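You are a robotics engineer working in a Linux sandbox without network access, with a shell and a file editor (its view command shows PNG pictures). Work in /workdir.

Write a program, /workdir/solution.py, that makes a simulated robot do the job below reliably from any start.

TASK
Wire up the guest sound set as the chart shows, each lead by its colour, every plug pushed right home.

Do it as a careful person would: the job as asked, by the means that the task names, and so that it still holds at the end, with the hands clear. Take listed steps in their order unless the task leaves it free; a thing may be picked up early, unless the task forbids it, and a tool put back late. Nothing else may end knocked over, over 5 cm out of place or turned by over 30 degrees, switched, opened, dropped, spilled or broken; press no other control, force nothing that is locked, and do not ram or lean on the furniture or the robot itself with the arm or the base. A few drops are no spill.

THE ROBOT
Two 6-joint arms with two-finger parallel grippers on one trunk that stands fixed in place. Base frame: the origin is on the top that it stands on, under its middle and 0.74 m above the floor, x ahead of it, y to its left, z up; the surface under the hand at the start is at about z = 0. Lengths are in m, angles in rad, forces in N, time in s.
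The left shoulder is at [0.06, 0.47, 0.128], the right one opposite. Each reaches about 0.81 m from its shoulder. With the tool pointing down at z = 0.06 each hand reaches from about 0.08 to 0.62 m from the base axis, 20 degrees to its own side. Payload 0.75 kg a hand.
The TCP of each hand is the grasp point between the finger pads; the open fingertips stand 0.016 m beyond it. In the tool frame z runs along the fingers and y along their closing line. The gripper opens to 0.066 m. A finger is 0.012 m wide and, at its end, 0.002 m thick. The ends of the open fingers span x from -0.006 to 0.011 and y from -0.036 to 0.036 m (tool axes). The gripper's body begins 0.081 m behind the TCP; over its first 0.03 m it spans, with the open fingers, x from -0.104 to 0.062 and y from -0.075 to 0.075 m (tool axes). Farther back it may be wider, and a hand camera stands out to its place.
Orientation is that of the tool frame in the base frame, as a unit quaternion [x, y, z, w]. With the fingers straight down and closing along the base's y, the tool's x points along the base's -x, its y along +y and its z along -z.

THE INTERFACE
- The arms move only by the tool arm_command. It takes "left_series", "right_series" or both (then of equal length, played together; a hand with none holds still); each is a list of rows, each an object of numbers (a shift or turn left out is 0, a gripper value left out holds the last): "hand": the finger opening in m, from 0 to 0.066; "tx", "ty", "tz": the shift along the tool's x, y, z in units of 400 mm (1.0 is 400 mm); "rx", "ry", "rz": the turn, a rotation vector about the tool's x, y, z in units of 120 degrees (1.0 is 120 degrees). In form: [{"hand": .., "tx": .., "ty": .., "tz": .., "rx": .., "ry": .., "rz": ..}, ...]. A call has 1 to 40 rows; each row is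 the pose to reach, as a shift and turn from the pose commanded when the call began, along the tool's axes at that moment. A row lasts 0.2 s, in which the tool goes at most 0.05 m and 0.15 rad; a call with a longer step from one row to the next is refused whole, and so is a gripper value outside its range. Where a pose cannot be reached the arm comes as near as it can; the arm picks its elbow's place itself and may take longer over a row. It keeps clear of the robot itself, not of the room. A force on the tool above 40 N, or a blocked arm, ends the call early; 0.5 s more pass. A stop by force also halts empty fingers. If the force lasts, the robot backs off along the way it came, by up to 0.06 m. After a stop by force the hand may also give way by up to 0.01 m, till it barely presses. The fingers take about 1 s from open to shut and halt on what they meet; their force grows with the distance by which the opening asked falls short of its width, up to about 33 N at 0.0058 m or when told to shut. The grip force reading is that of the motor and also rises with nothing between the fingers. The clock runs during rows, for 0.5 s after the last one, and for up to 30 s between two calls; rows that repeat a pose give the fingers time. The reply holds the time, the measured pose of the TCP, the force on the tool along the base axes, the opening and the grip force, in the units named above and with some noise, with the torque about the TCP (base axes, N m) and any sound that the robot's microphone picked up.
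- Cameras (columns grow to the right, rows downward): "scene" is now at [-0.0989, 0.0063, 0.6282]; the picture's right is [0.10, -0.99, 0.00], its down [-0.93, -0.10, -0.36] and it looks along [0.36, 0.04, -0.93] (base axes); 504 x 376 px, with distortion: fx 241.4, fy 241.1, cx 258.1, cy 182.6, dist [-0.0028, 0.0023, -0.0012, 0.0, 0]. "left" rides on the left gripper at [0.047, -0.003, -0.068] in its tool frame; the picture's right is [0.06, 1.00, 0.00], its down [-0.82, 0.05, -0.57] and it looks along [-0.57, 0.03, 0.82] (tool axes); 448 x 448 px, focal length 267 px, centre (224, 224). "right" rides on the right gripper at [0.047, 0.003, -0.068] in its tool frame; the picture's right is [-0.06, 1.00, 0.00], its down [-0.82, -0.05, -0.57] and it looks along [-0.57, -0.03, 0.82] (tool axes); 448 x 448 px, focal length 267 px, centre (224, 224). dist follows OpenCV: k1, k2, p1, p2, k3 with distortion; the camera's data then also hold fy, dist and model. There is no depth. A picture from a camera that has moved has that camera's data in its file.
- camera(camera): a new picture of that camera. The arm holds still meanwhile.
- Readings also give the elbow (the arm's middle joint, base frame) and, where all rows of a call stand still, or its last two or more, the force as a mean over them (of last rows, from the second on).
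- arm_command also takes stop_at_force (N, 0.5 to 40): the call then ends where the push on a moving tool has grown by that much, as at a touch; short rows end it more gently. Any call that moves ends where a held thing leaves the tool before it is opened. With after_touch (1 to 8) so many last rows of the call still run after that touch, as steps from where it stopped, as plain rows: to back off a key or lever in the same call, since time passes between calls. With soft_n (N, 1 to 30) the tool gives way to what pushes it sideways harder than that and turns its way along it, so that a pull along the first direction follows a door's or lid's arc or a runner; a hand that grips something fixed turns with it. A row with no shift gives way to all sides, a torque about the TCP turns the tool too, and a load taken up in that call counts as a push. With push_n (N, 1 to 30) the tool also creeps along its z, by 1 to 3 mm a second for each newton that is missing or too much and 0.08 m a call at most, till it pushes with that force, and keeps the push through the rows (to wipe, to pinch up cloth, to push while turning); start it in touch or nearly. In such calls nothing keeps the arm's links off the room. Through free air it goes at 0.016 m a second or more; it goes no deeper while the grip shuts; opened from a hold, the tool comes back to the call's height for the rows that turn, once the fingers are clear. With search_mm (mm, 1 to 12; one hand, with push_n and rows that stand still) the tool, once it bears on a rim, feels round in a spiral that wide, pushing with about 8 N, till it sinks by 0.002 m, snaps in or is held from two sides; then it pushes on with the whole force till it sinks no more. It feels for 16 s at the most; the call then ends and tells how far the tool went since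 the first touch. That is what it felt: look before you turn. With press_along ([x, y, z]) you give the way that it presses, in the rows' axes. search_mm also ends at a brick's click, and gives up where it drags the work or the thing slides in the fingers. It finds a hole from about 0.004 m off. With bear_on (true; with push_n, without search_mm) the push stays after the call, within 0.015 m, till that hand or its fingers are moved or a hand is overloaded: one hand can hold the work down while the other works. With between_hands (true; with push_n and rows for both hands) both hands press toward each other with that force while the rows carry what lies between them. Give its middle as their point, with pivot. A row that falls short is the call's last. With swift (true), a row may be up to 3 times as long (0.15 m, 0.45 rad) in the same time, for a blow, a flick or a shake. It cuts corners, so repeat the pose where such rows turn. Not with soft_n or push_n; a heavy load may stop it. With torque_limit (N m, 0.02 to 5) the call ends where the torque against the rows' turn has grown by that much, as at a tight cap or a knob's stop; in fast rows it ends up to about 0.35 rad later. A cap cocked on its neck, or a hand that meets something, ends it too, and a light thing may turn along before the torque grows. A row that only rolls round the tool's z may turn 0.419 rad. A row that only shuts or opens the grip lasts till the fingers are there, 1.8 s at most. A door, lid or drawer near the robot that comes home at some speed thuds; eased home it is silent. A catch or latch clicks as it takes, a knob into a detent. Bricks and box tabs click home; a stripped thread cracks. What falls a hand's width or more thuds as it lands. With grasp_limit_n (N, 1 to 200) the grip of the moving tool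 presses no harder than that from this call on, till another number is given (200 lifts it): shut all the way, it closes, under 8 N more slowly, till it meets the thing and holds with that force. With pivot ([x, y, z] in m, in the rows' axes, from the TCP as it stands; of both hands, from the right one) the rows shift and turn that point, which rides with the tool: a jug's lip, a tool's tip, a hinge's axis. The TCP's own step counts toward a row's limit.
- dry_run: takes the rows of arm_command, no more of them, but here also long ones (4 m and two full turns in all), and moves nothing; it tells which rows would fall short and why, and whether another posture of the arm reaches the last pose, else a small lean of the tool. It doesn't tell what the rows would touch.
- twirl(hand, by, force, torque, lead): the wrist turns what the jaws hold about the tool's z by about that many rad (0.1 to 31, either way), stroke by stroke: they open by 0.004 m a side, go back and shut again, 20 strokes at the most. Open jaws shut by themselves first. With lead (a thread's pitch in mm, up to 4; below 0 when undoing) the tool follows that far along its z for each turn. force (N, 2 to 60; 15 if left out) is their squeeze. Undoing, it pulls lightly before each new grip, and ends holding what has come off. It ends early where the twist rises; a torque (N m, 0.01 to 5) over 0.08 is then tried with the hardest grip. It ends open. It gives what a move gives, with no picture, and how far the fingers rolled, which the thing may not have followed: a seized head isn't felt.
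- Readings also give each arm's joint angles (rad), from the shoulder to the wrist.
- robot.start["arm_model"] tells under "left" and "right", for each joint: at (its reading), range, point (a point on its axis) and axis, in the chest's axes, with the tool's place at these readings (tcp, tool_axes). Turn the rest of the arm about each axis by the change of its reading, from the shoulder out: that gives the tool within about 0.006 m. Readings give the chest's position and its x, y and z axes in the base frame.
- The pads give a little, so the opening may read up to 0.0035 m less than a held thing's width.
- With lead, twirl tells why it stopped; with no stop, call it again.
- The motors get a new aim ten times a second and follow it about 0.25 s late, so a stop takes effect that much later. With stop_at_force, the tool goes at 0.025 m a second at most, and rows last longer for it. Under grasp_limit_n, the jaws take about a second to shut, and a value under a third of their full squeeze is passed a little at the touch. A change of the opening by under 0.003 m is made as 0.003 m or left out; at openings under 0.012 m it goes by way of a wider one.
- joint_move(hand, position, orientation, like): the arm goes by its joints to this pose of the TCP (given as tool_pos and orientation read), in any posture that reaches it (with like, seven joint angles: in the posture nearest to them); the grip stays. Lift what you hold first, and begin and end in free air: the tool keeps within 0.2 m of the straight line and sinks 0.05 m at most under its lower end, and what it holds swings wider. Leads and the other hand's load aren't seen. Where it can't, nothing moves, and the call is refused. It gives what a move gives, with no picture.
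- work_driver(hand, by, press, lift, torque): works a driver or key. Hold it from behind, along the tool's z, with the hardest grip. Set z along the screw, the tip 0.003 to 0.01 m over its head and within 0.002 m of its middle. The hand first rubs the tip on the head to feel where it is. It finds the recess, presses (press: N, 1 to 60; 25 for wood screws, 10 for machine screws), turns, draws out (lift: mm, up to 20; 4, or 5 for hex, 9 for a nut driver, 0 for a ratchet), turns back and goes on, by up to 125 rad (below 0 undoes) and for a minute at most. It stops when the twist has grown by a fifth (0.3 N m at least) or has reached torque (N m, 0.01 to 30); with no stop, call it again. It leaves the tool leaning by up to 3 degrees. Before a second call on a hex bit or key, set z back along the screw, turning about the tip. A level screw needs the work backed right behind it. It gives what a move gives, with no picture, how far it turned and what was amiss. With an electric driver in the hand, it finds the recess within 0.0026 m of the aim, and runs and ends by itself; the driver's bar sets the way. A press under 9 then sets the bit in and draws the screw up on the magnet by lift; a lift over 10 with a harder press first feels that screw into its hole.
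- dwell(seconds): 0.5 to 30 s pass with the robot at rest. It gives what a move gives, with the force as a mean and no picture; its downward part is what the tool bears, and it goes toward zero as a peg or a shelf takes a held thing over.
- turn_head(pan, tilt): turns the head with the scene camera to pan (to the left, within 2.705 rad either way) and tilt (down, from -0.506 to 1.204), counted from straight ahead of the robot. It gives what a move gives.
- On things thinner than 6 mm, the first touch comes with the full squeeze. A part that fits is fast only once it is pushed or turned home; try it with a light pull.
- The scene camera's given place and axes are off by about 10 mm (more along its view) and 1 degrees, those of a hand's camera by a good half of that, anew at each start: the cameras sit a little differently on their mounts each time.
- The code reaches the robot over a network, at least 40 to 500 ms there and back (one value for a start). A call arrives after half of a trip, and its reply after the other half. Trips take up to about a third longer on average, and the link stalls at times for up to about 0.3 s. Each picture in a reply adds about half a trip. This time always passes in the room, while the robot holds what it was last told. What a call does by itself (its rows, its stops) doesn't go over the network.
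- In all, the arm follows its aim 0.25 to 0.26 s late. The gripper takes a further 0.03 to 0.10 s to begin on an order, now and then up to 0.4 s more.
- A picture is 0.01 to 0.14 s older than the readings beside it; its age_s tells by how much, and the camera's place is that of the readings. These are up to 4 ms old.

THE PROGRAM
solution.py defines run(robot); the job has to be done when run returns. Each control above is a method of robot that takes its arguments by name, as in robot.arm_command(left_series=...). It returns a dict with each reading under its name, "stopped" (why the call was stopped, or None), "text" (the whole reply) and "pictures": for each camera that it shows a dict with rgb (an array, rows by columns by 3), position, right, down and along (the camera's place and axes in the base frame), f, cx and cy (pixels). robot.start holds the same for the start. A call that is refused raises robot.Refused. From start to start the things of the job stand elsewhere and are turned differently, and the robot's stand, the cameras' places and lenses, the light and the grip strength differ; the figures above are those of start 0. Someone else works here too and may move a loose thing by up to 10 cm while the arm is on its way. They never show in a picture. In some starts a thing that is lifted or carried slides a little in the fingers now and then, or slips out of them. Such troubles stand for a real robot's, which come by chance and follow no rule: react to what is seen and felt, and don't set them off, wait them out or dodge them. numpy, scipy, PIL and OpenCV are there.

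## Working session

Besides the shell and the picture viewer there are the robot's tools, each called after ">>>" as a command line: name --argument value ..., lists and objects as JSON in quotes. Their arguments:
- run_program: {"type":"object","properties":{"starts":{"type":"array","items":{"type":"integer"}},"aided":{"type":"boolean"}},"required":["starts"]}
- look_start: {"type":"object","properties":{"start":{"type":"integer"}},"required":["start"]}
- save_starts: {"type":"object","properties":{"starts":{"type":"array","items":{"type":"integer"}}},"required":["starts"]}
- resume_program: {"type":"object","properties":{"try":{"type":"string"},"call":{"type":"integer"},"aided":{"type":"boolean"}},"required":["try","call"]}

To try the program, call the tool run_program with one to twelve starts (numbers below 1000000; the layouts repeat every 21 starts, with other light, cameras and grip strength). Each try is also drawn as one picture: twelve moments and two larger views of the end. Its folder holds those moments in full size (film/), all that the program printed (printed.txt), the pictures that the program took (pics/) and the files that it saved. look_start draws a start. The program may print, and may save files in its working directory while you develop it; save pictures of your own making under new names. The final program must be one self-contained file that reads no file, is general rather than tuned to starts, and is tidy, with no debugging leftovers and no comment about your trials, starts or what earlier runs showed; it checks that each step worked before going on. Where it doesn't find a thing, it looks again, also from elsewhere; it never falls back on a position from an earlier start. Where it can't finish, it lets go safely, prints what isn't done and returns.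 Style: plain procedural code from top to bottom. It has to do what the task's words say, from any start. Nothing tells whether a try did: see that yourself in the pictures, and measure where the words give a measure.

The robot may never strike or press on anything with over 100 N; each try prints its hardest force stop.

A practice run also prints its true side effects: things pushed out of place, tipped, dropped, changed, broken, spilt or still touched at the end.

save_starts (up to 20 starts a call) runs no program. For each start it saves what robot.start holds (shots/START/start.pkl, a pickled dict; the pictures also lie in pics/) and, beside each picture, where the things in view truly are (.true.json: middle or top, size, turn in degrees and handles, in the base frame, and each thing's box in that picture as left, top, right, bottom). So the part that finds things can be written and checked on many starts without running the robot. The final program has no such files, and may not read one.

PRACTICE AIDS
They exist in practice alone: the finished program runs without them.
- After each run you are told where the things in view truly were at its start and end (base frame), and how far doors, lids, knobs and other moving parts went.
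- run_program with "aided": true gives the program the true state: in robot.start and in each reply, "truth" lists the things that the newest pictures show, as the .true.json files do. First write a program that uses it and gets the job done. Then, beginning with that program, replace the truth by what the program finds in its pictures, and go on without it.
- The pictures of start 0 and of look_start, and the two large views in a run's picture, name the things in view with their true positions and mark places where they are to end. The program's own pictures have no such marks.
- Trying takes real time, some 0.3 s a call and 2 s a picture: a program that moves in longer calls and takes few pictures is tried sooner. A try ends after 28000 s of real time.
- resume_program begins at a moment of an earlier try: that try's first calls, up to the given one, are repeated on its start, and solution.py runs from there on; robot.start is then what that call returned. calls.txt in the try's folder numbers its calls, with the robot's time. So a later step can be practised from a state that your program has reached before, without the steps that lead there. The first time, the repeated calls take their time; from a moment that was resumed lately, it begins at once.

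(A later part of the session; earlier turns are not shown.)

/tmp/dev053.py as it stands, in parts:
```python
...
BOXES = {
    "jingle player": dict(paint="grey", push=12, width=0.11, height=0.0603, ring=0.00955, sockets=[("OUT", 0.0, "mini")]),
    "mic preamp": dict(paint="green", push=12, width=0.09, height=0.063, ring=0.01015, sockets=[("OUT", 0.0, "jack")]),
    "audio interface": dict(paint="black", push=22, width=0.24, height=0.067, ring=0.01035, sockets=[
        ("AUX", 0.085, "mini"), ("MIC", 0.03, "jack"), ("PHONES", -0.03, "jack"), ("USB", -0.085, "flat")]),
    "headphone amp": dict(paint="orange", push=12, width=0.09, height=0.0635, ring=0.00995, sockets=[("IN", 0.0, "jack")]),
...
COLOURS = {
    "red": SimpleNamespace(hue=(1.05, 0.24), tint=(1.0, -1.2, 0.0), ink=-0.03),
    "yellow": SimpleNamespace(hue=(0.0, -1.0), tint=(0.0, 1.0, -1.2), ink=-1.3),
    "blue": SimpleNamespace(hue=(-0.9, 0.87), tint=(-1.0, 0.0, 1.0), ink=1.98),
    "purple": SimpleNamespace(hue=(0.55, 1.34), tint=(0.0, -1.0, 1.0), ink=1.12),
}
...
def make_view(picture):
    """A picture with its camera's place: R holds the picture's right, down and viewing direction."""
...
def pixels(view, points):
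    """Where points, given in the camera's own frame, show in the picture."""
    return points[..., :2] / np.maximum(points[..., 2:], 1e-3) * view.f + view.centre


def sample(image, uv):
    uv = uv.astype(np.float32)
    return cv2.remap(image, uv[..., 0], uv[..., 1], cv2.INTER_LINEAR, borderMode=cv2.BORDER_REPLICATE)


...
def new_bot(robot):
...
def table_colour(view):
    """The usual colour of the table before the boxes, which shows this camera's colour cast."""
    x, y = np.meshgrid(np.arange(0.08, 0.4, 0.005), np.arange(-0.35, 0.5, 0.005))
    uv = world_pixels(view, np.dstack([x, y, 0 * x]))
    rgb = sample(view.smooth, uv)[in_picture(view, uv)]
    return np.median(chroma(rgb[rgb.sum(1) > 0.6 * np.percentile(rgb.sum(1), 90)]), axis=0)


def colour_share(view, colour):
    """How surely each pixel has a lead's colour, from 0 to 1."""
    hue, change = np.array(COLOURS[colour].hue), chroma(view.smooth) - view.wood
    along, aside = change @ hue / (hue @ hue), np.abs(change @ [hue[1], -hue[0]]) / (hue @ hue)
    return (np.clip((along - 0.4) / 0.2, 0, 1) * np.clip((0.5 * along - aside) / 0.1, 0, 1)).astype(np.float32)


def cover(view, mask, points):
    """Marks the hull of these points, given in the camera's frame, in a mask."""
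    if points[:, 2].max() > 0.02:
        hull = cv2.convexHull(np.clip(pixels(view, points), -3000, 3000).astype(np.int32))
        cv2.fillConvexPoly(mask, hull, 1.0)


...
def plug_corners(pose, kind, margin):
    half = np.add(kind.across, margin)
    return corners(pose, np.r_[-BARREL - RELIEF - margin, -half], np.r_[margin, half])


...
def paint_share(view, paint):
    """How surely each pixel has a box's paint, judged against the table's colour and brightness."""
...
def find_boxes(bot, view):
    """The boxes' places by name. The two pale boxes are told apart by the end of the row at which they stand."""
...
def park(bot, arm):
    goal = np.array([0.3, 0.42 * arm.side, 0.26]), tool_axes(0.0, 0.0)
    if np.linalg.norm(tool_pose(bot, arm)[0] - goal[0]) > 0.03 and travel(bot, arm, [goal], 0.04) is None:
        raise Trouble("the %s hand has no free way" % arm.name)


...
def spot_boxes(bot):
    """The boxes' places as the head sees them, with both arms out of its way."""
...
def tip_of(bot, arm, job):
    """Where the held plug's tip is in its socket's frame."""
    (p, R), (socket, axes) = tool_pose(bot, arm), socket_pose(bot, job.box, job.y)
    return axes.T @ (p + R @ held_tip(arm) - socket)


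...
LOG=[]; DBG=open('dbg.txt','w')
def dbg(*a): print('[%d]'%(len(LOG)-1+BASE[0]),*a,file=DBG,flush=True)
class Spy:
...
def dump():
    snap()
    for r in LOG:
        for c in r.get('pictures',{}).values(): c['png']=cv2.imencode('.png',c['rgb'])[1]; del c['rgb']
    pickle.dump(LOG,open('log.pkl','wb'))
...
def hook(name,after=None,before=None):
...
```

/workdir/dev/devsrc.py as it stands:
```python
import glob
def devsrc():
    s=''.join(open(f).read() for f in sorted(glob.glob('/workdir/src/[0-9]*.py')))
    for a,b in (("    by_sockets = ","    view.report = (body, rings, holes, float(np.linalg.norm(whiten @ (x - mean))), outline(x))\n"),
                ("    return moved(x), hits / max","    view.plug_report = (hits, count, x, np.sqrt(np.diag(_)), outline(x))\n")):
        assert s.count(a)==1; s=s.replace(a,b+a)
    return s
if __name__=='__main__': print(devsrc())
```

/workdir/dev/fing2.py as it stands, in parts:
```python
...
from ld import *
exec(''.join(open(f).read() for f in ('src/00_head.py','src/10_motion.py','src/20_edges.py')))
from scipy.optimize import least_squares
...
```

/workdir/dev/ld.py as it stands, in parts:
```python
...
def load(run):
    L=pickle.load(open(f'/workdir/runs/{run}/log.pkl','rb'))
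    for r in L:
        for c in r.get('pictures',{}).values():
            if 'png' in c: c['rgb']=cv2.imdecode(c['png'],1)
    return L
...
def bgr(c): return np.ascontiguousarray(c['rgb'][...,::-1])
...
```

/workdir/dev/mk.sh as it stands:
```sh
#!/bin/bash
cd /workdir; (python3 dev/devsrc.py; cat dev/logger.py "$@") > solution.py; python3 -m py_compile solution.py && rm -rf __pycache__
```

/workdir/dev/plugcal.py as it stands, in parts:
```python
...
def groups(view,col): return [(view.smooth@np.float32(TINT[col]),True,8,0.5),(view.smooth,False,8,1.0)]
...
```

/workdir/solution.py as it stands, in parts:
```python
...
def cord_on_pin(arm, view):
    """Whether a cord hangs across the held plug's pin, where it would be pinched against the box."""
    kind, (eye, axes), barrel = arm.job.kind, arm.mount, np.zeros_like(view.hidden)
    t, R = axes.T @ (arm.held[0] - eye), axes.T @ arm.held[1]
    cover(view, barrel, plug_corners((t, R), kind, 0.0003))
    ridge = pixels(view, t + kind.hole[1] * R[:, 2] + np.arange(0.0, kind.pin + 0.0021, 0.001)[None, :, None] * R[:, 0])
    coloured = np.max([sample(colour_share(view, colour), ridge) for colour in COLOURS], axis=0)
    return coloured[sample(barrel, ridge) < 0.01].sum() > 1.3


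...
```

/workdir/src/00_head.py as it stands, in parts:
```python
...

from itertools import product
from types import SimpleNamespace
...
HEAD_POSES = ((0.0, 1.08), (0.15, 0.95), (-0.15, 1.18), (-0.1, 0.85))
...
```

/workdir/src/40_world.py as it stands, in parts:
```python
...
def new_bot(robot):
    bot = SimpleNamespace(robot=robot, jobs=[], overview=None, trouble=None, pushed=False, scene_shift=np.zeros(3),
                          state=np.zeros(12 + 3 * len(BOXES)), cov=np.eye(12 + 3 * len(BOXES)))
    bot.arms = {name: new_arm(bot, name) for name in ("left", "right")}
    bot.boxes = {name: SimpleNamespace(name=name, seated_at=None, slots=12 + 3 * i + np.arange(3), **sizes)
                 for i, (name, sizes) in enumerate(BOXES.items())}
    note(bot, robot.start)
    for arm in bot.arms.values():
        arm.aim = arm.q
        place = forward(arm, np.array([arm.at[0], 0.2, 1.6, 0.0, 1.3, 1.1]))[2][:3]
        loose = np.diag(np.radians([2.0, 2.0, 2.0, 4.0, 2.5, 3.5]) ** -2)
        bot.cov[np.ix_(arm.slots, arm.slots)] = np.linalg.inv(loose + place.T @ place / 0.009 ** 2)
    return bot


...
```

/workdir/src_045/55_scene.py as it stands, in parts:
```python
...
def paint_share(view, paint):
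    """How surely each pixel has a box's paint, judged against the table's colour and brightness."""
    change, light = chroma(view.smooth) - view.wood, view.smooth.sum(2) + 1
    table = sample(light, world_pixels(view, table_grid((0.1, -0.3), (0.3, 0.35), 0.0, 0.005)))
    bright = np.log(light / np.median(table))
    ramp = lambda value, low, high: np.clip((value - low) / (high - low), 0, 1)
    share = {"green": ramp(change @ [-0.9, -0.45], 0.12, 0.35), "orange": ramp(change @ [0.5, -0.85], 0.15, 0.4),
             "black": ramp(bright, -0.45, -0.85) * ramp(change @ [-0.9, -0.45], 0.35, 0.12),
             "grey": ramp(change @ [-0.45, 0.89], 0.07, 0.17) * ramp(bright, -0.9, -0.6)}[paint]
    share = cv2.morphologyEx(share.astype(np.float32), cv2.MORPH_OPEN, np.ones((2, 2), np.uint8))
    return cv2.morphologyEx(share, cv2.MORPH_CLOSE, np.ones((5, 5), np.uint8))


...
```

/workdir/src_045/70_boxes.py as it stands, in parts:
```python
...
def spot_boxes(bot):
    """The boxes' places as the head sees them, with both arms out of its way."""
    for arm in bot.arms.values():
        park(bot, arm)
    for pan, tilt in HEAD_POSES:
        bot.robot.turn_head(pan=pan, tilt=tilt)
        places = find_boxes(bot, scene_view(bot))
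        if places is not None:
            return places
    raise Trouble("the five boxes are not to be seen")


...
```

View /workdir/view/a.png

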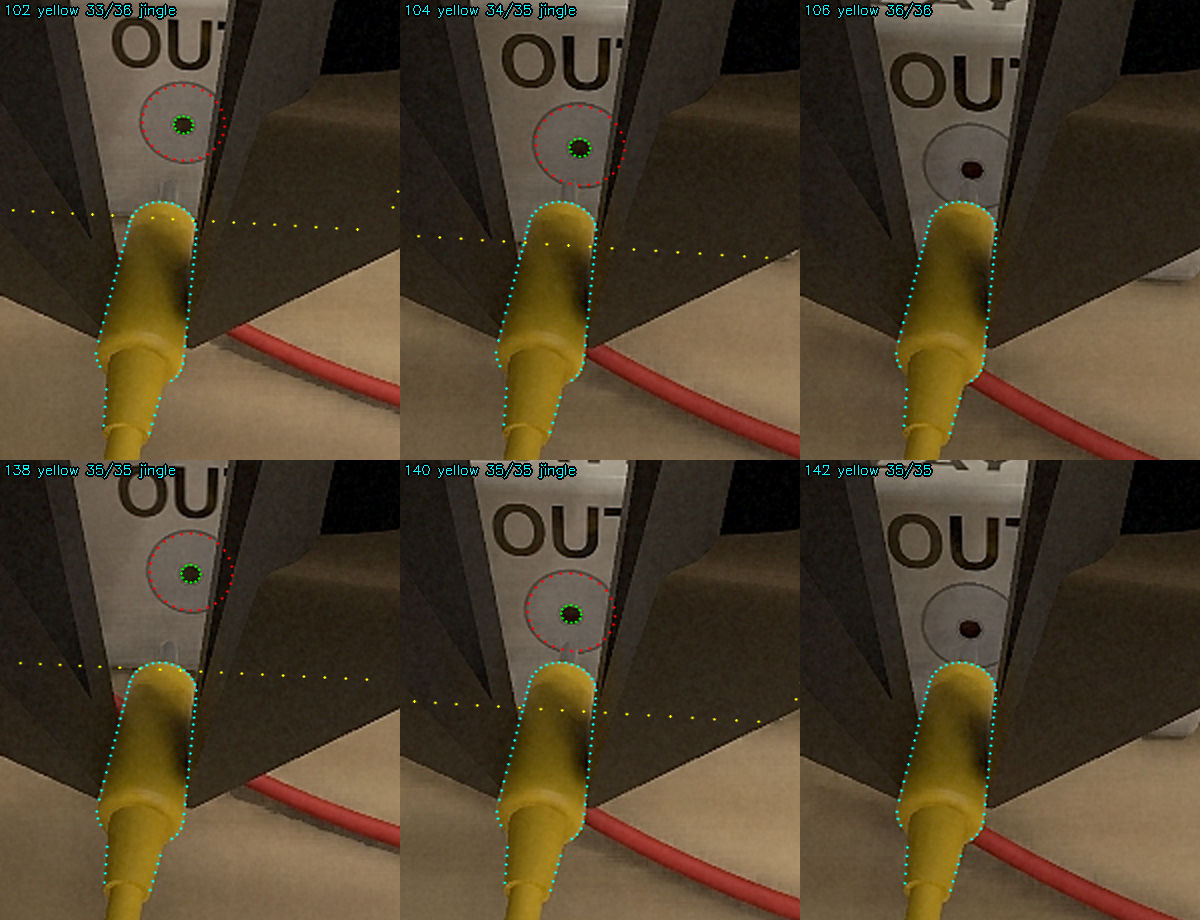

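View /workdir/view/b.png

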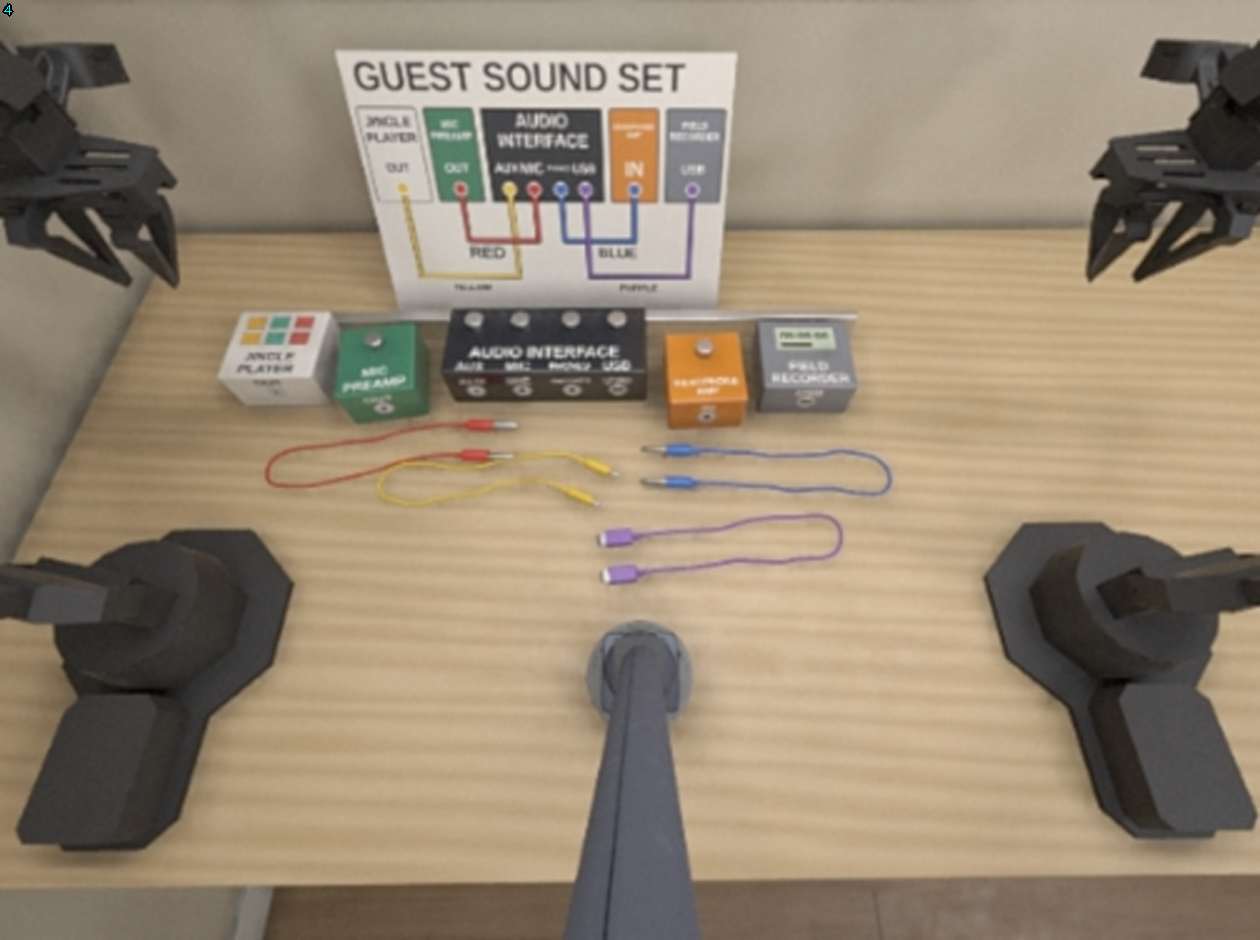

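```bash
cd /workdir; cat dev/base.py; cat dev/ld.py; ls dev; cat > /tmp/t1.py <<'E'
exec(open('/workdir/dev/base.py').read())
L=load('053_start940008')
r=[r for r in L if r['n']==4][0]
v=make_view(r['pictures']['scene']); v.wood=table_colour(v)
s=paint_share(v,'grey')
cv2.imwrite('/workdir/view/m.png',cv2.resize(np.dstack([s*255]*3).astype('u1')//2+bgr(r['pictures']['scene']).astype('u1')//2,None,fx=2.5,fy=2.5))
E
python3 /tmp/t1.py
```

```text
import sys,glob; sys.path.insert(0,'/workdir/dev')
from ld import *
from devsrc import devsrc; exec(devsrc())
from scipy.optimize import least_squares
np.set_printoptions(precision=2,suppress=True,linewidth=200)
def draw(im,view,part,col=(0,255,255),sc=1):
    pts,_,valid=part
    for u in pixels(view,pts[valid]):
        if np.all(np.abs(u)<2000): cv2.circle(im,(int(round((u[0]+.5)*sc*16-8)),int(round((u[1]+.5)*sc*16-8))),12,col,-1,cv2.LINE_AA,4)
    return im
def fakebot(L):
    bot=SimpleNamespace(robot=SimpleNamespace(start=L[0]),arms={}); bot.arms={n:new_arm(bot,n) for n in('left','right')}; note(bot,L[0]); return bot
import pickle,cv2,numpy as np,glob
def load(run):
    L=pickle.load(open(f'/workdir/runs/{run}/log.pkl','rb'))
    for r in L:
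        for c in r.get('pictures',{}).values():
            if 'png' in c: c['rgb']=cv2.imdecode(c['png'],1)
    return L
def pics(L):
    out=[]; last={}
    for r in L:
        last={**last,**r}
        for n,c in r.get('pictures',{}).items():
            out.append(dict(c,cam=n,tag=r.get('tag',''),truth=r.get('truth'),read=last,n=r.get('n',0)))
    return out
def bgr(c): return np.ascontiguousarray(c['rgb'][...,::-1])
def sheet(ims,cols,path='/workdir/view/m.png',scale=1):
    ims=[cv2.resize(i,None,fx=scale,fy=scale,interpolation=cv2.INTER_CUBIC if scale>1 else cv2.INTER_AREA) if scale!=1 else i for i in ims]
    H=max(i.shape[0] for i in ims);W=max(i.shape[1] for i in ims)
    ims=[cv2.copyMakeBorder(i,0,H-i.shape[0],0,W-i.shape[1],0) for i in ims]
    while len(ims)%cols: ims.append(np.zeros_like(ims[0]))
    cv2.imwrite(path,np.vstack([np.hstack(ims[k:k+cols]) for k in range(0,len(ims),cols)]))
def up(im): return im[::-1,::-1].copy()
def label(im,s,y=14): cv2.putText(im,str(s),(3,y),0,0.45,(0,0,0),3); cv2.putText(im,str(s),(3,y),0,0.45,(255,255,0),1); return im
an1.py
an2.py
an3.py
an4.py
base.py
boxcal.py
c.py
col1.py
devsrc.py
ed.py
err1.py
fing.py
fing2.py
fing3.py
full.py
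full_shove.py
kin.py
ld.py
lint.py
logger.py
mk.sh
mont.py
mounts.pkl
only.py
plugcal.py
pnp0.py
poses.pkl
r.py
r_hook.py
r_shove.py
rect0.py
replay.py
show.py
small.py
small2.py
stiff.py
stiff2.py
story.sh
sum.sh
t_bias.py
t_box.py
t_chart.py
t_dep.py
t_hook.py
t_ik.py
t_lag.py
t_mount.py
t_mount2.py
t_moved.py
t_offset.py
t_plug.py
t_scene.py
t_shoves.py
t_slide.py
t_usb.py
v1.py
v2.py
x1.py
x10.py
x11.py
x12.py
x13.py
x2.py
x3.py
x4.py
x5.py
x6.py
x6a.py
x7.py
x8.py
x9.py
x_common.pyTraceback (most recent call last):
  File "/tmp/t1.py", line 3, in <module>
    r=[r for r in L if r['n']==4][0]
                       ~^^^^^
KeyError: 'n'
```

View /workdir/view/m.png

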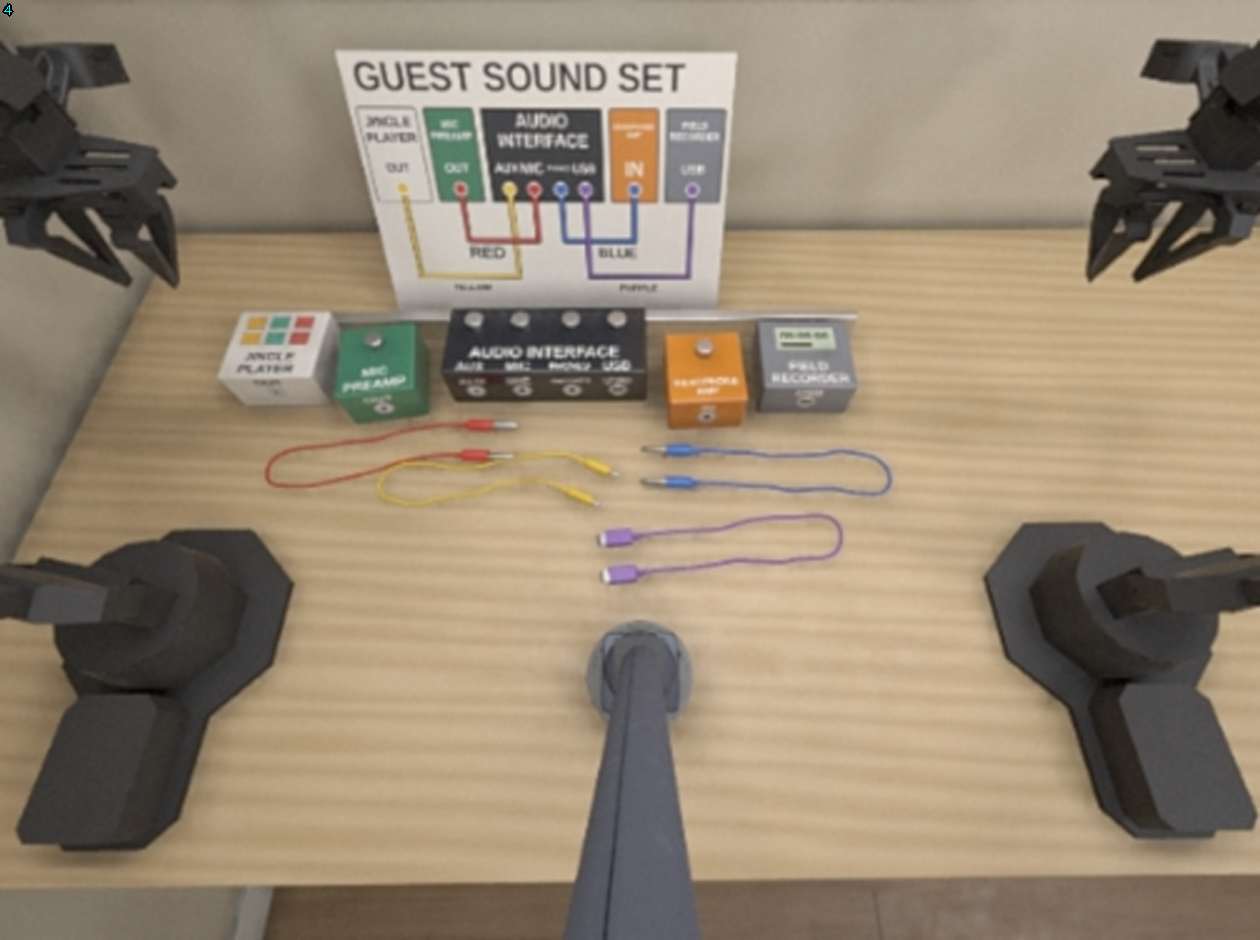

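```bash
cd /workdir; sed -i "s/r\['n'\]==4/r.get('n')==4/" /tmp/t1.py; python3 /tmp/t1.py; cat dev/t_scene.py; cat dev/t_hook.py; ls shots | wc -l; ls -d runs/*/ | wc -l; nproc
```

```text
exec(open('/workdir/dev/col1.py').read().split("if __name__")[0])
import time; ims=[]; E=[]
for s,S,T in shots():
    bot=new_bot(SimpleNamespace(start=S)); v=make_view(S['pictures']['scene']); v.wood=table_colour(v); t0=time.time(); P=find_boxes(bot,v)
    im=bgr(S['pictures']['scene']).copy()
    if P is None: print(s,'NONE')
    else:
        e=np.array([P[t['name']]-place(t) for t in T if t['name'] in BOXES]); E+=list(e)
        print(s,'mean',e[:,:2].mean(0)*1000,'max dev',np.abs(e[:,:2]-e[:,:2].mean(0)).max(0)*1000,'yaw',np.degrees(e[:,2]).round(),'%.1fs'%(time.time()-t0))
        for n,x in P.items():
            p,R=box_pose(x); pts=box_outline(bot.boxes[n],v.R.T@R,v.R.T@(p-v.p))[0]
            for u in pixels(v,pts[0][pts[2]]): im[int(round(u[1])),int(round(u[0]))]=(0,255,255)
    ims.append(label(im[70:250,80:440].copy(),s))
print(np.std(E,0)*[1000,1000,57]); sheet(ims,5)
exec(open('/workdir/dev/base.py').read())
import pickle
from multiprocessing import Pool
def one(d):
    out=[]
    try: L=load(d.split('/')[-1])
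    except Exception as e: return out
    for r in L:
        b=r.get('bot')
        if r.get('call')!='camera' or b is None: continue
        (cam,c),=r['pictures'].items()
        if cam=='scene': continue
        arm=b.arms[cam]
        if arm.held is None or arm.job is None or arm.job.inside or arm.job.colour not in r.get('tag',''): continue
        v=make_view(c); v.wood=arm.wood; kind=arm.job.kind; eye,axes=arm.mount
        t,R=axes.T@(arm.held[0]-eye),axes.T@arm.held[1]
        x=np.arange(0.0,kind.pin+0.0021,0.001); pts=t+np.c_[x,0*x,0*x+kind.hole[1]]@R.T
        own=np.zeros(v.rgb.shape[:2],'f4'); cover(v,own,plug_corners((t,R),kind,0.0003)); uv=pixels(v,pts)[None]
        vis=sample(own,uv)[0]<0.01
        sh={col:sample(colour_share(v,col),uv)[0] for col in COLOURS}
        u=uv[0,len(x)//2].astype(int); crop=c['rgb'][max(0,u[1]-40):u[1]+40,max(0,u[0]-40):u[0]+40].copy()
        out.append(dict(run=d.split('/')[-1],n=r['n'],colour=arm.job.colour,box=len(r['tag'].split())>2,x=x,vis=vis,sh=sh,crop=crop))
    return out
ds=[d for d in sorted(glob.glob('/workdir/runs/0[45]*')) if d.split('/')[-1][:3] in('041','044','047','049','050','051')]
with Pool(6) as p: A=sum(p.map(one,ds),[])
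pickle.dump(A,open('/tmp/hook.pkl','wb')); print(len(ds),len(A))
20
216
2
```

View /workdir/view/m.png

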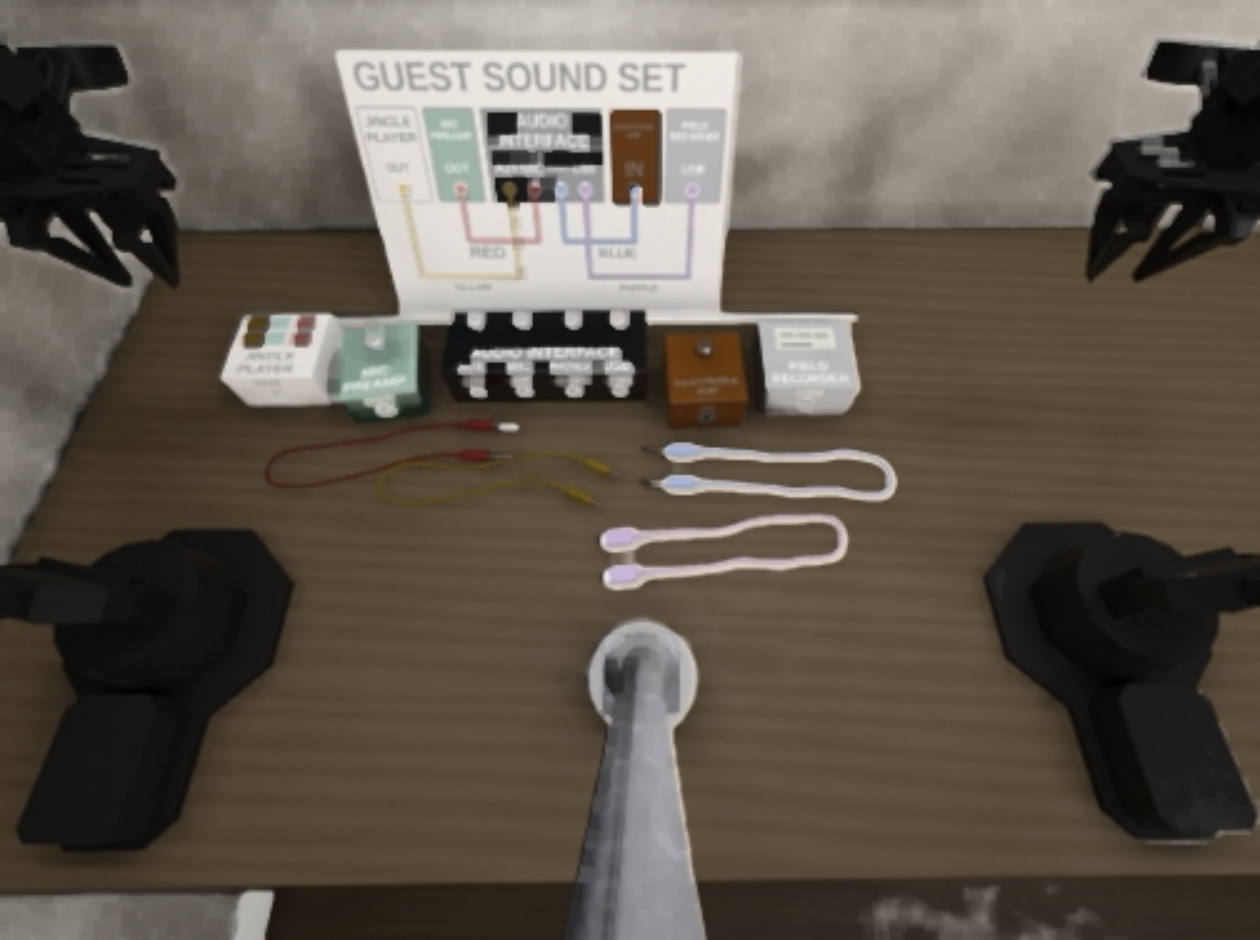

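```bash
cd /workdir; ls runs/053_start940008 runs/045_* | head -30; ls runs/*/log.pkl | wc -l; cat dev/logger.py | head -80; cat runs/053_start940008/pics/005_scene.json
```

```text
runs/045_start20:
calls.txt
film
film.png
pics
printed.txt
solution.py

runs/045_start266738:
calls.txt
film
film.png
pics
printed.txt
solution.py

runs/045_start268826:
calls.txt
film
film.png
pics
printed.txt
solution.py

runs/045_start273958:
calls.txt
film
film.png
pics
printed.txt
200
import pickle, time, traceback, functools, copy
BOT=[]; BASE=[0]
np.set_printoptions(precision=1, suppress=True, linewidth=200)
LOG=[]; DBG=open('dbg.txt','w')
def dbg(*a): print('[%d]'%(len(LOG)-1+BASE[0]),*a,file=DBG,flush=True)
class Spy:
    def __init__(s,robot):
        s._r=robot; s.Refused=robot.Refused; s.truth=robot.start.get('truth'); s.n=0
        s.start={k:v for k,v in robot.start.items() if k!='truth'}; LOG.append(dict(robot.start,call='start'))
    def __getattr__(s,name):
        if name.startswith('__'): raise AttributeError(name)
        def f(**kw):
            snap(); s.n+=1
            try: r=getattr(s._r,name)(**kw)
            except s.Refused as e: dbg('REFUSED',name,str(e)[:200]); raise
            LOG.append(dict(r,call=name,args=kw,n=s.n+BASE[0]))
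            if 'truth' in r: s.truth=r['truth']
            if r.get('stopped'): dbg('STOP',r['stopped'][:110])
            if r.get('heard'): dbg('HEARD',r['heard'])
            for l in r.get('text','').split('\n'):
                if 'lean' in l or 'short' in l: dbg('TEXT',l[:160])
            return r
        return f
def snap():
    if not BOT: return
    b=BOT[0]; o=b.overview
    if o is not None and not hasattr(o,'small'): o.small=dict(png=cv2.imencode('.png',o.rgb.astype('u1'))[1],hid=cv2.imencode('.png',o.hidden.astype('u1'))[1],**{k:getattr(o,k) for k in('f','centre','p','R','wood')})
    memo={id(b.robot):None}
    if o is not None: memo[id(o)]=o.small
    LOG[-1]['bot']=copy.deepcopy(b,memo)
def dump():
    snap()
    for r in LOG:
        for c in r.get('pictures',{}).values(): c['png']=cv2.imencode('.png',c['rgb'])[1]; del c['rgb']
    pickle.dump(LOG,open('log.pkl','wb'))
def keep(view,tag):
    r=[r for r in LOG if r.get('pictures')][-1]; r['tag']=(r.get('tag','')+' '+tag).strip(); r['view']={k:v for k,v in vars(view).items() if k in('report','plug_report','p','R','wood')}
def hook(name,after=None,before=None):
    if name not in globals(): return
    f=globals()[name]
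    def g(*a,**k):
        if before: before(*a,**k)
        try: r=f(*a,**k)
        except Trouble as e:
            if not hasattr(e,'told'): dbg('TROUBLE in',name,e); e.told=1
            raise
        if after: after(r,*a,**k)
        return r
    globals()[name]=g
def _box(r,bot,arm,view,box,*a,**k):
    keep(view,box.name[:6]+('' if r else ' FAIL')); view.box_ok=r
    if arm.held is None or not r: dbg('see_box',box.name,r,view.report[:3],'%.1f'%view.report[3],bot.state[box.slots]*[1000,1000,57.3])
hook('see_box',_box)
hook('fit_plug',lambda r,view,colour,*a,**k:keep(view,'%s %d/%d'%(colour,*view.plug_report[:2])))
hook('seat',before=lambda bot,arm,box:dbg('SEAT',box.name))
hook('press',lambda r,bot,arm,along,force,*a,**k:dbg(' press',force,arm.p*1000,arm.force))
hook('travel',lambda r,*a,**k: r is None and dbg('NO ROUTE')); hook('survey')
def _tr(bot,name):
    return [(np.array(t['centre'])*1000,t.get('yaw'),t.get('tilt')) for t in (bot.robot.truth or []) if t['name']==name]
def _held(arm):
    c=arm.held[1].T@(PAD-arm.held[0]); return 'st %.1f dep %.1f tilt %.1f yaw %.1f roll %.1f gap %.1f'%(c[0]*1e3,-c[2]*1e3,np.degrees(np.arcsin(arm.held[1][2,0])),np.degrees(arm.held[1][1,0]),np.degrees(arm.held[1][1,2]),arm.gap*1e3)
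def _pose(p): return 'None' if p is None else '%s h%.0f p%.0f'%(p[0]*1000,np.degrees(heading_of(p[1][:,0])),np.degrees(p[1][2,0]))
hook('find_plugs',lambda r,*a,**k:dbg(' find',[('%.2f'%s,_pose(p)) for s,p in r]))
hook('seek',lambda r,bot,arm,job,*a:dbg('SEEK',job.colour,job.box.name,_pose(r)))
hook('fit_lying',lambda r,view,*a:dbg('  lying',_pose(r),view.plug_report[:2]))
hook('plan_grasp',lambda r,bot,arm,kind,pose,cords,*a:dbg('  grasp %s st %.0f gap %.0f tilt %.0f lean %.0f floor %.1f turn %.0f cords %d'%('firm' if r.firm else 'MOVE',r.station*1e3,r.gap*1e3,np.degrees(r.tilt),np.degrees(r.lean),r.floor*1e3,r.turn,len(cords))))
hook('settle',lambda r,bot,arm,pose,*a:dbg('  settled',(tool_pose(bot,arm)[0]-pose[0])*1000,arm.force))
hook('close_on',lambda r,bot,arm,*a:dbg('  closed',_held(arm)))
hook('grab',lambda r,bot,arm,*a:dbg('  HELD',_held(arm) if arm.held else 'PINCH let go',r))
hook('put_down',lambda r,*a:dbg('PUT DOWN',r*1e3))
def _watch(r,bot,arm,job):
    v=[x for x in LOG if x.get('view')][-1]['view']
    dbg('  watch tip',tip_of(bot,arm,job)*1000,np.degrees(turn_of(socket_pose(bot,job.box,job.y)[1].T@held_pose(bot,arm)[1])),_held(arm),v['plug_report'][:2],v['report'][:3],'F',arm.force)
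hook('watch',_watch)
hook('press',lambda r,bot,arm,*a,**k: arm.held is not None and dbg('     tip',tip_of(bot,arm,arm.job)*1000,np.degrees(turn_of(socket_pose(bot,arm.job.box,arm.job.y)[1].T@held_pose(bot,arm)[1]))))
def _insp(r,bot,arm,job):
    s=socket_pose(bot,job.box,job.y)[0]*1000; T=[t for t in _tr(bot,job.colour+' plug') if np.linalg.norm(t[0]-s)<50]
    dbg('INSPECT',job.colour,job.box.name,job.inside,'out %.1f'%(job.out*1e3),[x for x in LOG if x.get('view')][-1]['view']['plug_report'][:2],T,_tr(bot,job.box.name))
hook('inspect',_insp)
hook('shove',before=lambda *a:dbg('SHOVE')); hook('recover',before=lambda bot,arm:dbg('RECOVER',bot.trouble)); hook('connect',before=lambda bot,job:dbg('CONNECT',job.colour,job.box.name))
{"position": [-0.0885, -0.0, 0.636], "right": [-0.0001, -1.0, 0.0], "down": [-0.8824, 0.0001, -0.4705], "along": [0.4705, -0.0001, -0.8824], "f": 244.7, "cx": 258.1, "cy": 182.6, "fy": 244.4, "dist": [-0.0028, 0.0023, -0.0012, 0.0, 0], "model": "radial", "age_s": 0.042}
```

```bash
cd /workdir; cat > dev/t_scene2.py <<'E'
# first head picture of every try against the places that the hands then measured
exec(open('/workdir/dev/base.py').read())
import re,json,os,pickle
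from multiprocessing import Pool
def items():
    seen={}
    for d in sorted(glob.glob('/workdir/runs/0*')):
        if not os.path.exists(d+'/dbg.txt') or int(d.split('/')[-1][:3])<20: continue
        txt=open(d+'/dbg.txt').read()
        if 'CHART' not in txt: continue
        T={}
        for n in BOXES:
            m=re.search(r'see_box %s True .*\[\s*(-?[\d.]+)\s+(-?[\d.]+)\s+(-?[\d.]+)\s*\]'%n,txt)
            if m: T[n]=np.array(list(map(float,m.groups())))/[1000,1000,57.3]
        P=[p for p in sorted(glob.glob(d+'/pics/*_scene.png')) if 0<int(os.path.basename(p)[:3])<12]
        if len(T)==5 and P: seen[d.split('start')[-1]]=(d,P[0],T)
    return list(seen.values())
def pic(p):
    c=json.load(open(p[:-3]+'json')); c['rgb']=cv2.imread(p)[...,::-1].copy(); return c
BOT_=SimpleNamespace(boxes={n:SimpleNamespace(name=n,**s) for n,s in BOXES.items()})
def one(it):
    d,p,T=it; v=make_view(pic(p)); v.wood=table_colour(v); P=find_boxes(BOT_,v)
    return d.split('/')[-1],None if P is None else np.array([P[n]-T[n] for n in BOXES])
if __name__=='__main__':
    I=items()
    with Pool(2) as p: A=p.map(one,I)
    E=[]
    for d,e in A:
        if e is None: print(d,'NONE'); continue
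        e=e*[1000,1000,57.3]; e[:,:2]-=np.median(e[:,:2],0); E.append(e)
        if np.abs(e[:,:2]).max()>14 or np.abs(e[:,2]).max()>6: print(d,e.round().astype(int).tolist())
    E=np.array(E); print(len(A),'rms',np.sqrt((E**2).mean(0)).round(1).tolist())
E
time python3 dev/t_scene2.py
```

```text
024_start5 [[3, 6, 1], [0, 5, -2], [-5, 0, 1], [1, -15, 2], [-5, -17, 0]]
026_start34 [[11, 0, 0], [1, 0, 1], [-1, -5, 0], [0, -1, 0], [-10, 18, -9]]
031_start13 [[8, -11, -1], [0, 5, 1], [0, 0, -1], [0, 4, 0], [-1, -10, 8]]
028_start52505 [[15, 14, -1], [4, 0, 0], [-1, 1, -2], [0, -3, -1], [-1, -2, 0]]
028_start73507 [[4, 16, -4], [1, 0, -1], [-1, 0, -1], [-2, 0, 1], [0, -1, 0]]
036_start5343 [[7, -14, 2], [2, -11, 2], [0, 1, -1], [-3, 0, 0], [-4, 4, -2]]
038_start7112 [[3, -12, -2], [0, -5, 2], [1, 0, -1], [-4, 12, -3], [-3, 14, 0]]
038_start7318 [[3, -17, -2], [-2, 1, -1], [0, -3, -1], [0, 0, -1], [0, 3, 1]]
044_start228463 [[6, 14, 0], [0, 0, -1], [-6, 2, -1], [0, -3, 0], [-2, -6, 3]]
047_start900010 [[4, -4, -1], [-2, 6, 0], [2, -23, 0], [0, 0, 1], [-2, 1, 0]]
049_start910013 [[1, -1, -2], [0, 0, 1], [2, 1, -2], [-3, 7, -2], [-10, -8, 9]]
049_start910014 [[5, -18, -1], [0, 2, 0], [2, -2, 1], [-2, 0, -1], [-2, 6, -3]]
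051_start930001 [[4, 7, 1], [4, 2, -2], [0, 0, 0], [0, -10, 0], [-5, -18, 4]]
051_start930016 [[1, 21, -1], [-4, 18, -1], [-1, -11, 3], [0, 0, 1], [2, -8, 1]]
053_start940008 [[-19, 52, -50], [-1, -5, -1], [0, -3, -1], [0, 0, 0], [1, 4, -1]]
151 rms [[5.5, 7.7, 4.3], [2.4, 3.7, 1.0], [2.2, 2.9, 0.8], [2.7, 3.6, 0.9], [4.0, 5.6, 1.7]]
real	3m49.954s
user	7m14.802s
sys	0m13.149s
```

```bash
cd /workdir; cat > dev/t_hook2.py <<'E'
exec(open('/workdir/dev/base.py').read())
import pickle
from multiprocessing import Pool
def one(d):
    out=[]
    try: L=load(d.split('/')[-1])
    except Exception as e: return out
    for r in L:
        b=r.get('bot')
        if r.get('call')!='camera' or b is None: continue
        (cam,c),=r['pictures'].items()
        if cam=='scene': continue
        arm=b.arms[cam]
        if arm.held is None or arm.job is None or arm.job.inside or arm.job.colour not in r.get('tag',''): continue
        v=make_view(c); v.wood=arm.wood; kind=arm.job.kind; eye,axes=arm.mount
        t,R=axes.T@(arm.held[0]-eye),axes.T@arm.held[1]
        x=np.arange(0.0,kind.pin+0.0021,0.001); pts=t+np.c_[x,0*x,0*x+kind.hole[1]]@R.T
        own=np.zeros(v.rgb.shape[:2],'f4'); cover(v,own,plug_corners((t,R),kind,0.0003)); uv=pixels(v,pts)[None]
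        vis=sample(own,uv)[0]<0.01
        sh=np.max([sample(colour_share(v,col),uv)[0] for col in COLOURS],0)
        tip=tip_of(b,arm,arm.job)
        if np.linalg.norm(tip)>0.04: continue
        u=uv[0,len(x)//2].astype(int); crop=c['rgb'][max(0,u[1]-40):u[1]+40,max(0,u[0]-40):u[0]+40].copy()
        out.append(dict(run=d.split('/')[-1],n=r['n'],colour=arm.job.colour,tip=tip,x=x,vis=vis,sh=sh,rgb=sample(v.smooth,uv)[0],own=sample(v.smooth,pixels(v,t-0.004*R[:,0]+kind.across[1]*R[:,2])[None,None])[0,0],crop=crop))
    return out
ds=[d for d in sorted(glob.glob('/workdir/runs/0[45]*')) if d.split('/')[-1][:3] in('041','044','047','049','050','051','053')]
with Pool(2) as p: A=sum(p.map(one,ds),[])
pickle.dump(A,open('/tmp/hook.pkl','wb')); print(len(ds),len(A))
for a in A:
    s=a['sh']*a['vis']
    if s.sum()>0.4: print(a['run'],a['n'],a['colour'],'%.0f'%(a['tip'][0]*1e3),'%.1f'%s.sum(),(a['x'][s>0.2]*1e3).round(),a['rgb'][s>0.2].max(1).round(),a['own'].max().round())
E
time python3 dev/t_hook2.py
```

```text
63 1774
044_start653415 109 yellow -6 0.4 [15.] [14.] 119.0
051_start930016 322 yellow -24 3.8 [6. 7. 8. 9.] [117. 128. 127. 107.] 130.0
051_start930016 324 yellow -14 3.1 [6. 7. 8.] [131. 135. 125.] 131.0
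051_start930016 326 yellow -6 2.1 [6. 7.] [136. 121.] 120.0
053_start940003 106 yellow -6 2.0 [14. 15. 16.] [12. 15. 16.] 104.0
053_start940003 142 yellow -6 1.9 [14. 15. 16.] [11. 15. 18.] 121.0
real	0m55.081s
user	1m27.828s
sys	0m16.409s
```

```bash
cd /workdir; cp -r src src_053; python3 - <<'E'
import re
def rep(f,a,b):
    s=open(f).read(); assert s.count(a)==1,(f,a); open(f,'w').write(s.replace(a,b))
rep('src/85_insert.py','''    """Whether a cord hangs across the held plug's pin, where it would be pinched against the box."""''',
'''    """Whether a cord hangs across the held plug's pin, where it would be pinched. Very dark pixels have no sure colour."""''')
rep('src/85_insert.py','np.arange(0.0, kind.pin + 0.0021, 0.001)','np.arange(0.0, kind.pin, 0.001)')
rep('src/85_insert.py','''    return coloured[sample(barrel, ridge) < 0.01].sum() > 1.3''',
'''    return coloured[(sample(barrel, ridge) < 0.01) & (sample(view.smooth, ridge).max(2) > 35)].sum() > 1.3''')
rep('src/55_scene.py','''    share = {"green": ramp(change @ [-0.9, -0.45], 0.12, 0.35), "orange": ramp(change @ [0.5, -0.85], 0.15, 0.4),
             "black": ramp(bright, -0.45, -0.85) * ramp(change @ [-0.9, -0.45], 0.35, 0.12),
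             "grey": ramp(change @ [-0.45, 0.89], 0.07, 0.17) * ramp(bright, -0.9, -0.6)}[paint]''',
'''    green = ramp(change @ [-0.9, -0.45], 0.12, 0.35)
    share = {"green": green, "orange": ramp(change @ [0.5, -0.85], 0.15, 0.4), "black": ramp(bright, -0.45, -0.85) * (1 - green),
             "grey": ramp(change @ [-0.45, 0.89], 0.07, 0.17) * ramp(bright, -0.9, -0.6) * (1 - green)}[paint]''')
rep('src/70_boxes.py','''    """The boxes' places as the head sees them, with both arms out of its way."""
    for arm in bot.arms.values():
        park(bot, arm)
    for pan, tilt in HEAD_POSES:
''','''    """The boxes' places as the head sees them, each time turned another way, with both arms out of its view."""
    for arm in bot.arms.values():
        park(bot, arm)
    for pan, tilt in islice(bot.head_poses, len(HEAD_POSES)):
''')
rep('src/00_head.py','from itertools import product','from itertools import cycle, islice, product')
rep('src/40_world.py','''                          state=np.zeros(12''','''                          head_poses=cycle(HEAD_POSES), state=np.zeros(12''')
E
cat dev/devsrc.py; time python3 dev/t_scene2.py
```

```text
import glob
def devsrc():
    s=''.join(open(f).read() for f in sorted(glob.glob('/workdir/src/[0-9]*.py')))
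    for a,b in (("    by_sockets = ","    view.report = (body, rings, holes, float(np.linalg.norm(whiten @ (x - mean))), outline(x))\n"),
                ("    return moved(x), hits / max","    view.plug_report = (hits, count, x, np.sqrt(np.diag(_)), outline(x))\n")):
        assert s.count(a)==1; s=s.replace(a,b+a)
    return s
if __name__=='__main__': print(devsrc())
024_start5 [[3, 6, 1], [0, 5, -2], [-5, 0, 1], [1, -15, 2], [-5, -17, 0]]
026_start34 [[11, 0, 0], [1, 0, 1], [-1, -5, 0], [0, -1, 0], [-10, 18, -9]]
031_start13 [[7, -11, 0], [0, 5, 1], [0, 0, -1], [0, 4, 0], [-1, -10, 8]]
028_start52505 [[15, 13, 0], [4, 0, 0], [-1, 1, -2], [0, -3, -1], [-1, -2, 0]]
028_start73507 [[4, 16, -4], [1, 0, -1], [-1, 0, -1], [-2, 0, 1], [0, -1, 0]]
036_start5343 [[7, -14, 2], [2, -11, 2], [0, 1, -1], [-3, 0, 0], [-4, 4, -2]]
038_start7112 [[3, -12, -2], [0, -5, 2], [1, 0, -1], [-4, 12, -3], [-3, 14, 0]]
038_start7318 [[3, -18, 0], [-2, 1, -1], [0, -3, -1], [0, 0, -1], [0, 3, 1]]
044_start228463 [[6, 14, 0], [0, 0, -1], [-6, 2, -1], [0, -3, 0], [-2, -6, 3]]
047_start900010 [[4, -5, 0], [-2, 6, 0], [2, -23, 0], [0, 0, 1], [-2, 1, 0]]
049_start910013 [[1, -1, -2], [0, 0, 1], [2, 1, -2], [-3, 7, -2], [-10, -8, 9]]
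049_start910014 [[5, -18, -1], [0, 2, 0], [2, -2, 1], [-2, 0, -1], [-2, 6, -3]]
051_start930001 [[4, 7, 1], [4, 2, -2], [0, 0, 0], [0, -10, 0], [-5, -18, 4]]
051_start930016 [[1, 21, -1], [-4, 18, -1], [-1, -11, 3], [0, 0, 1], [2, -8, 1]]
151 rms [[5.2, 6.4, 1.0], [2.3, 3.6, 1.0], [2.2, 2.9, 0.8], [2.7, 3.6, 0.9], [4.0, 5.6, 1.7]]
real	3m12.326s
user	6m7.230s
sys	0m11.640s
```

```bash
cd /workdir; cat > dev/r_heads.py <<'E'
def run(robot):
    bot=new_bot(Spy(robot))
    P=[spot_boxes(bot) for _ in range(4)]
    for p in P[1:]:
        print((np.array([p[n]-P[0][n] for n in BOXES])*[1000,1000,57.3]).round().astype(int).tolist())
    print(len(LOG)); dump()
E
dev/mk.sh dev/r_heads.py
```

```text
(no output)
```

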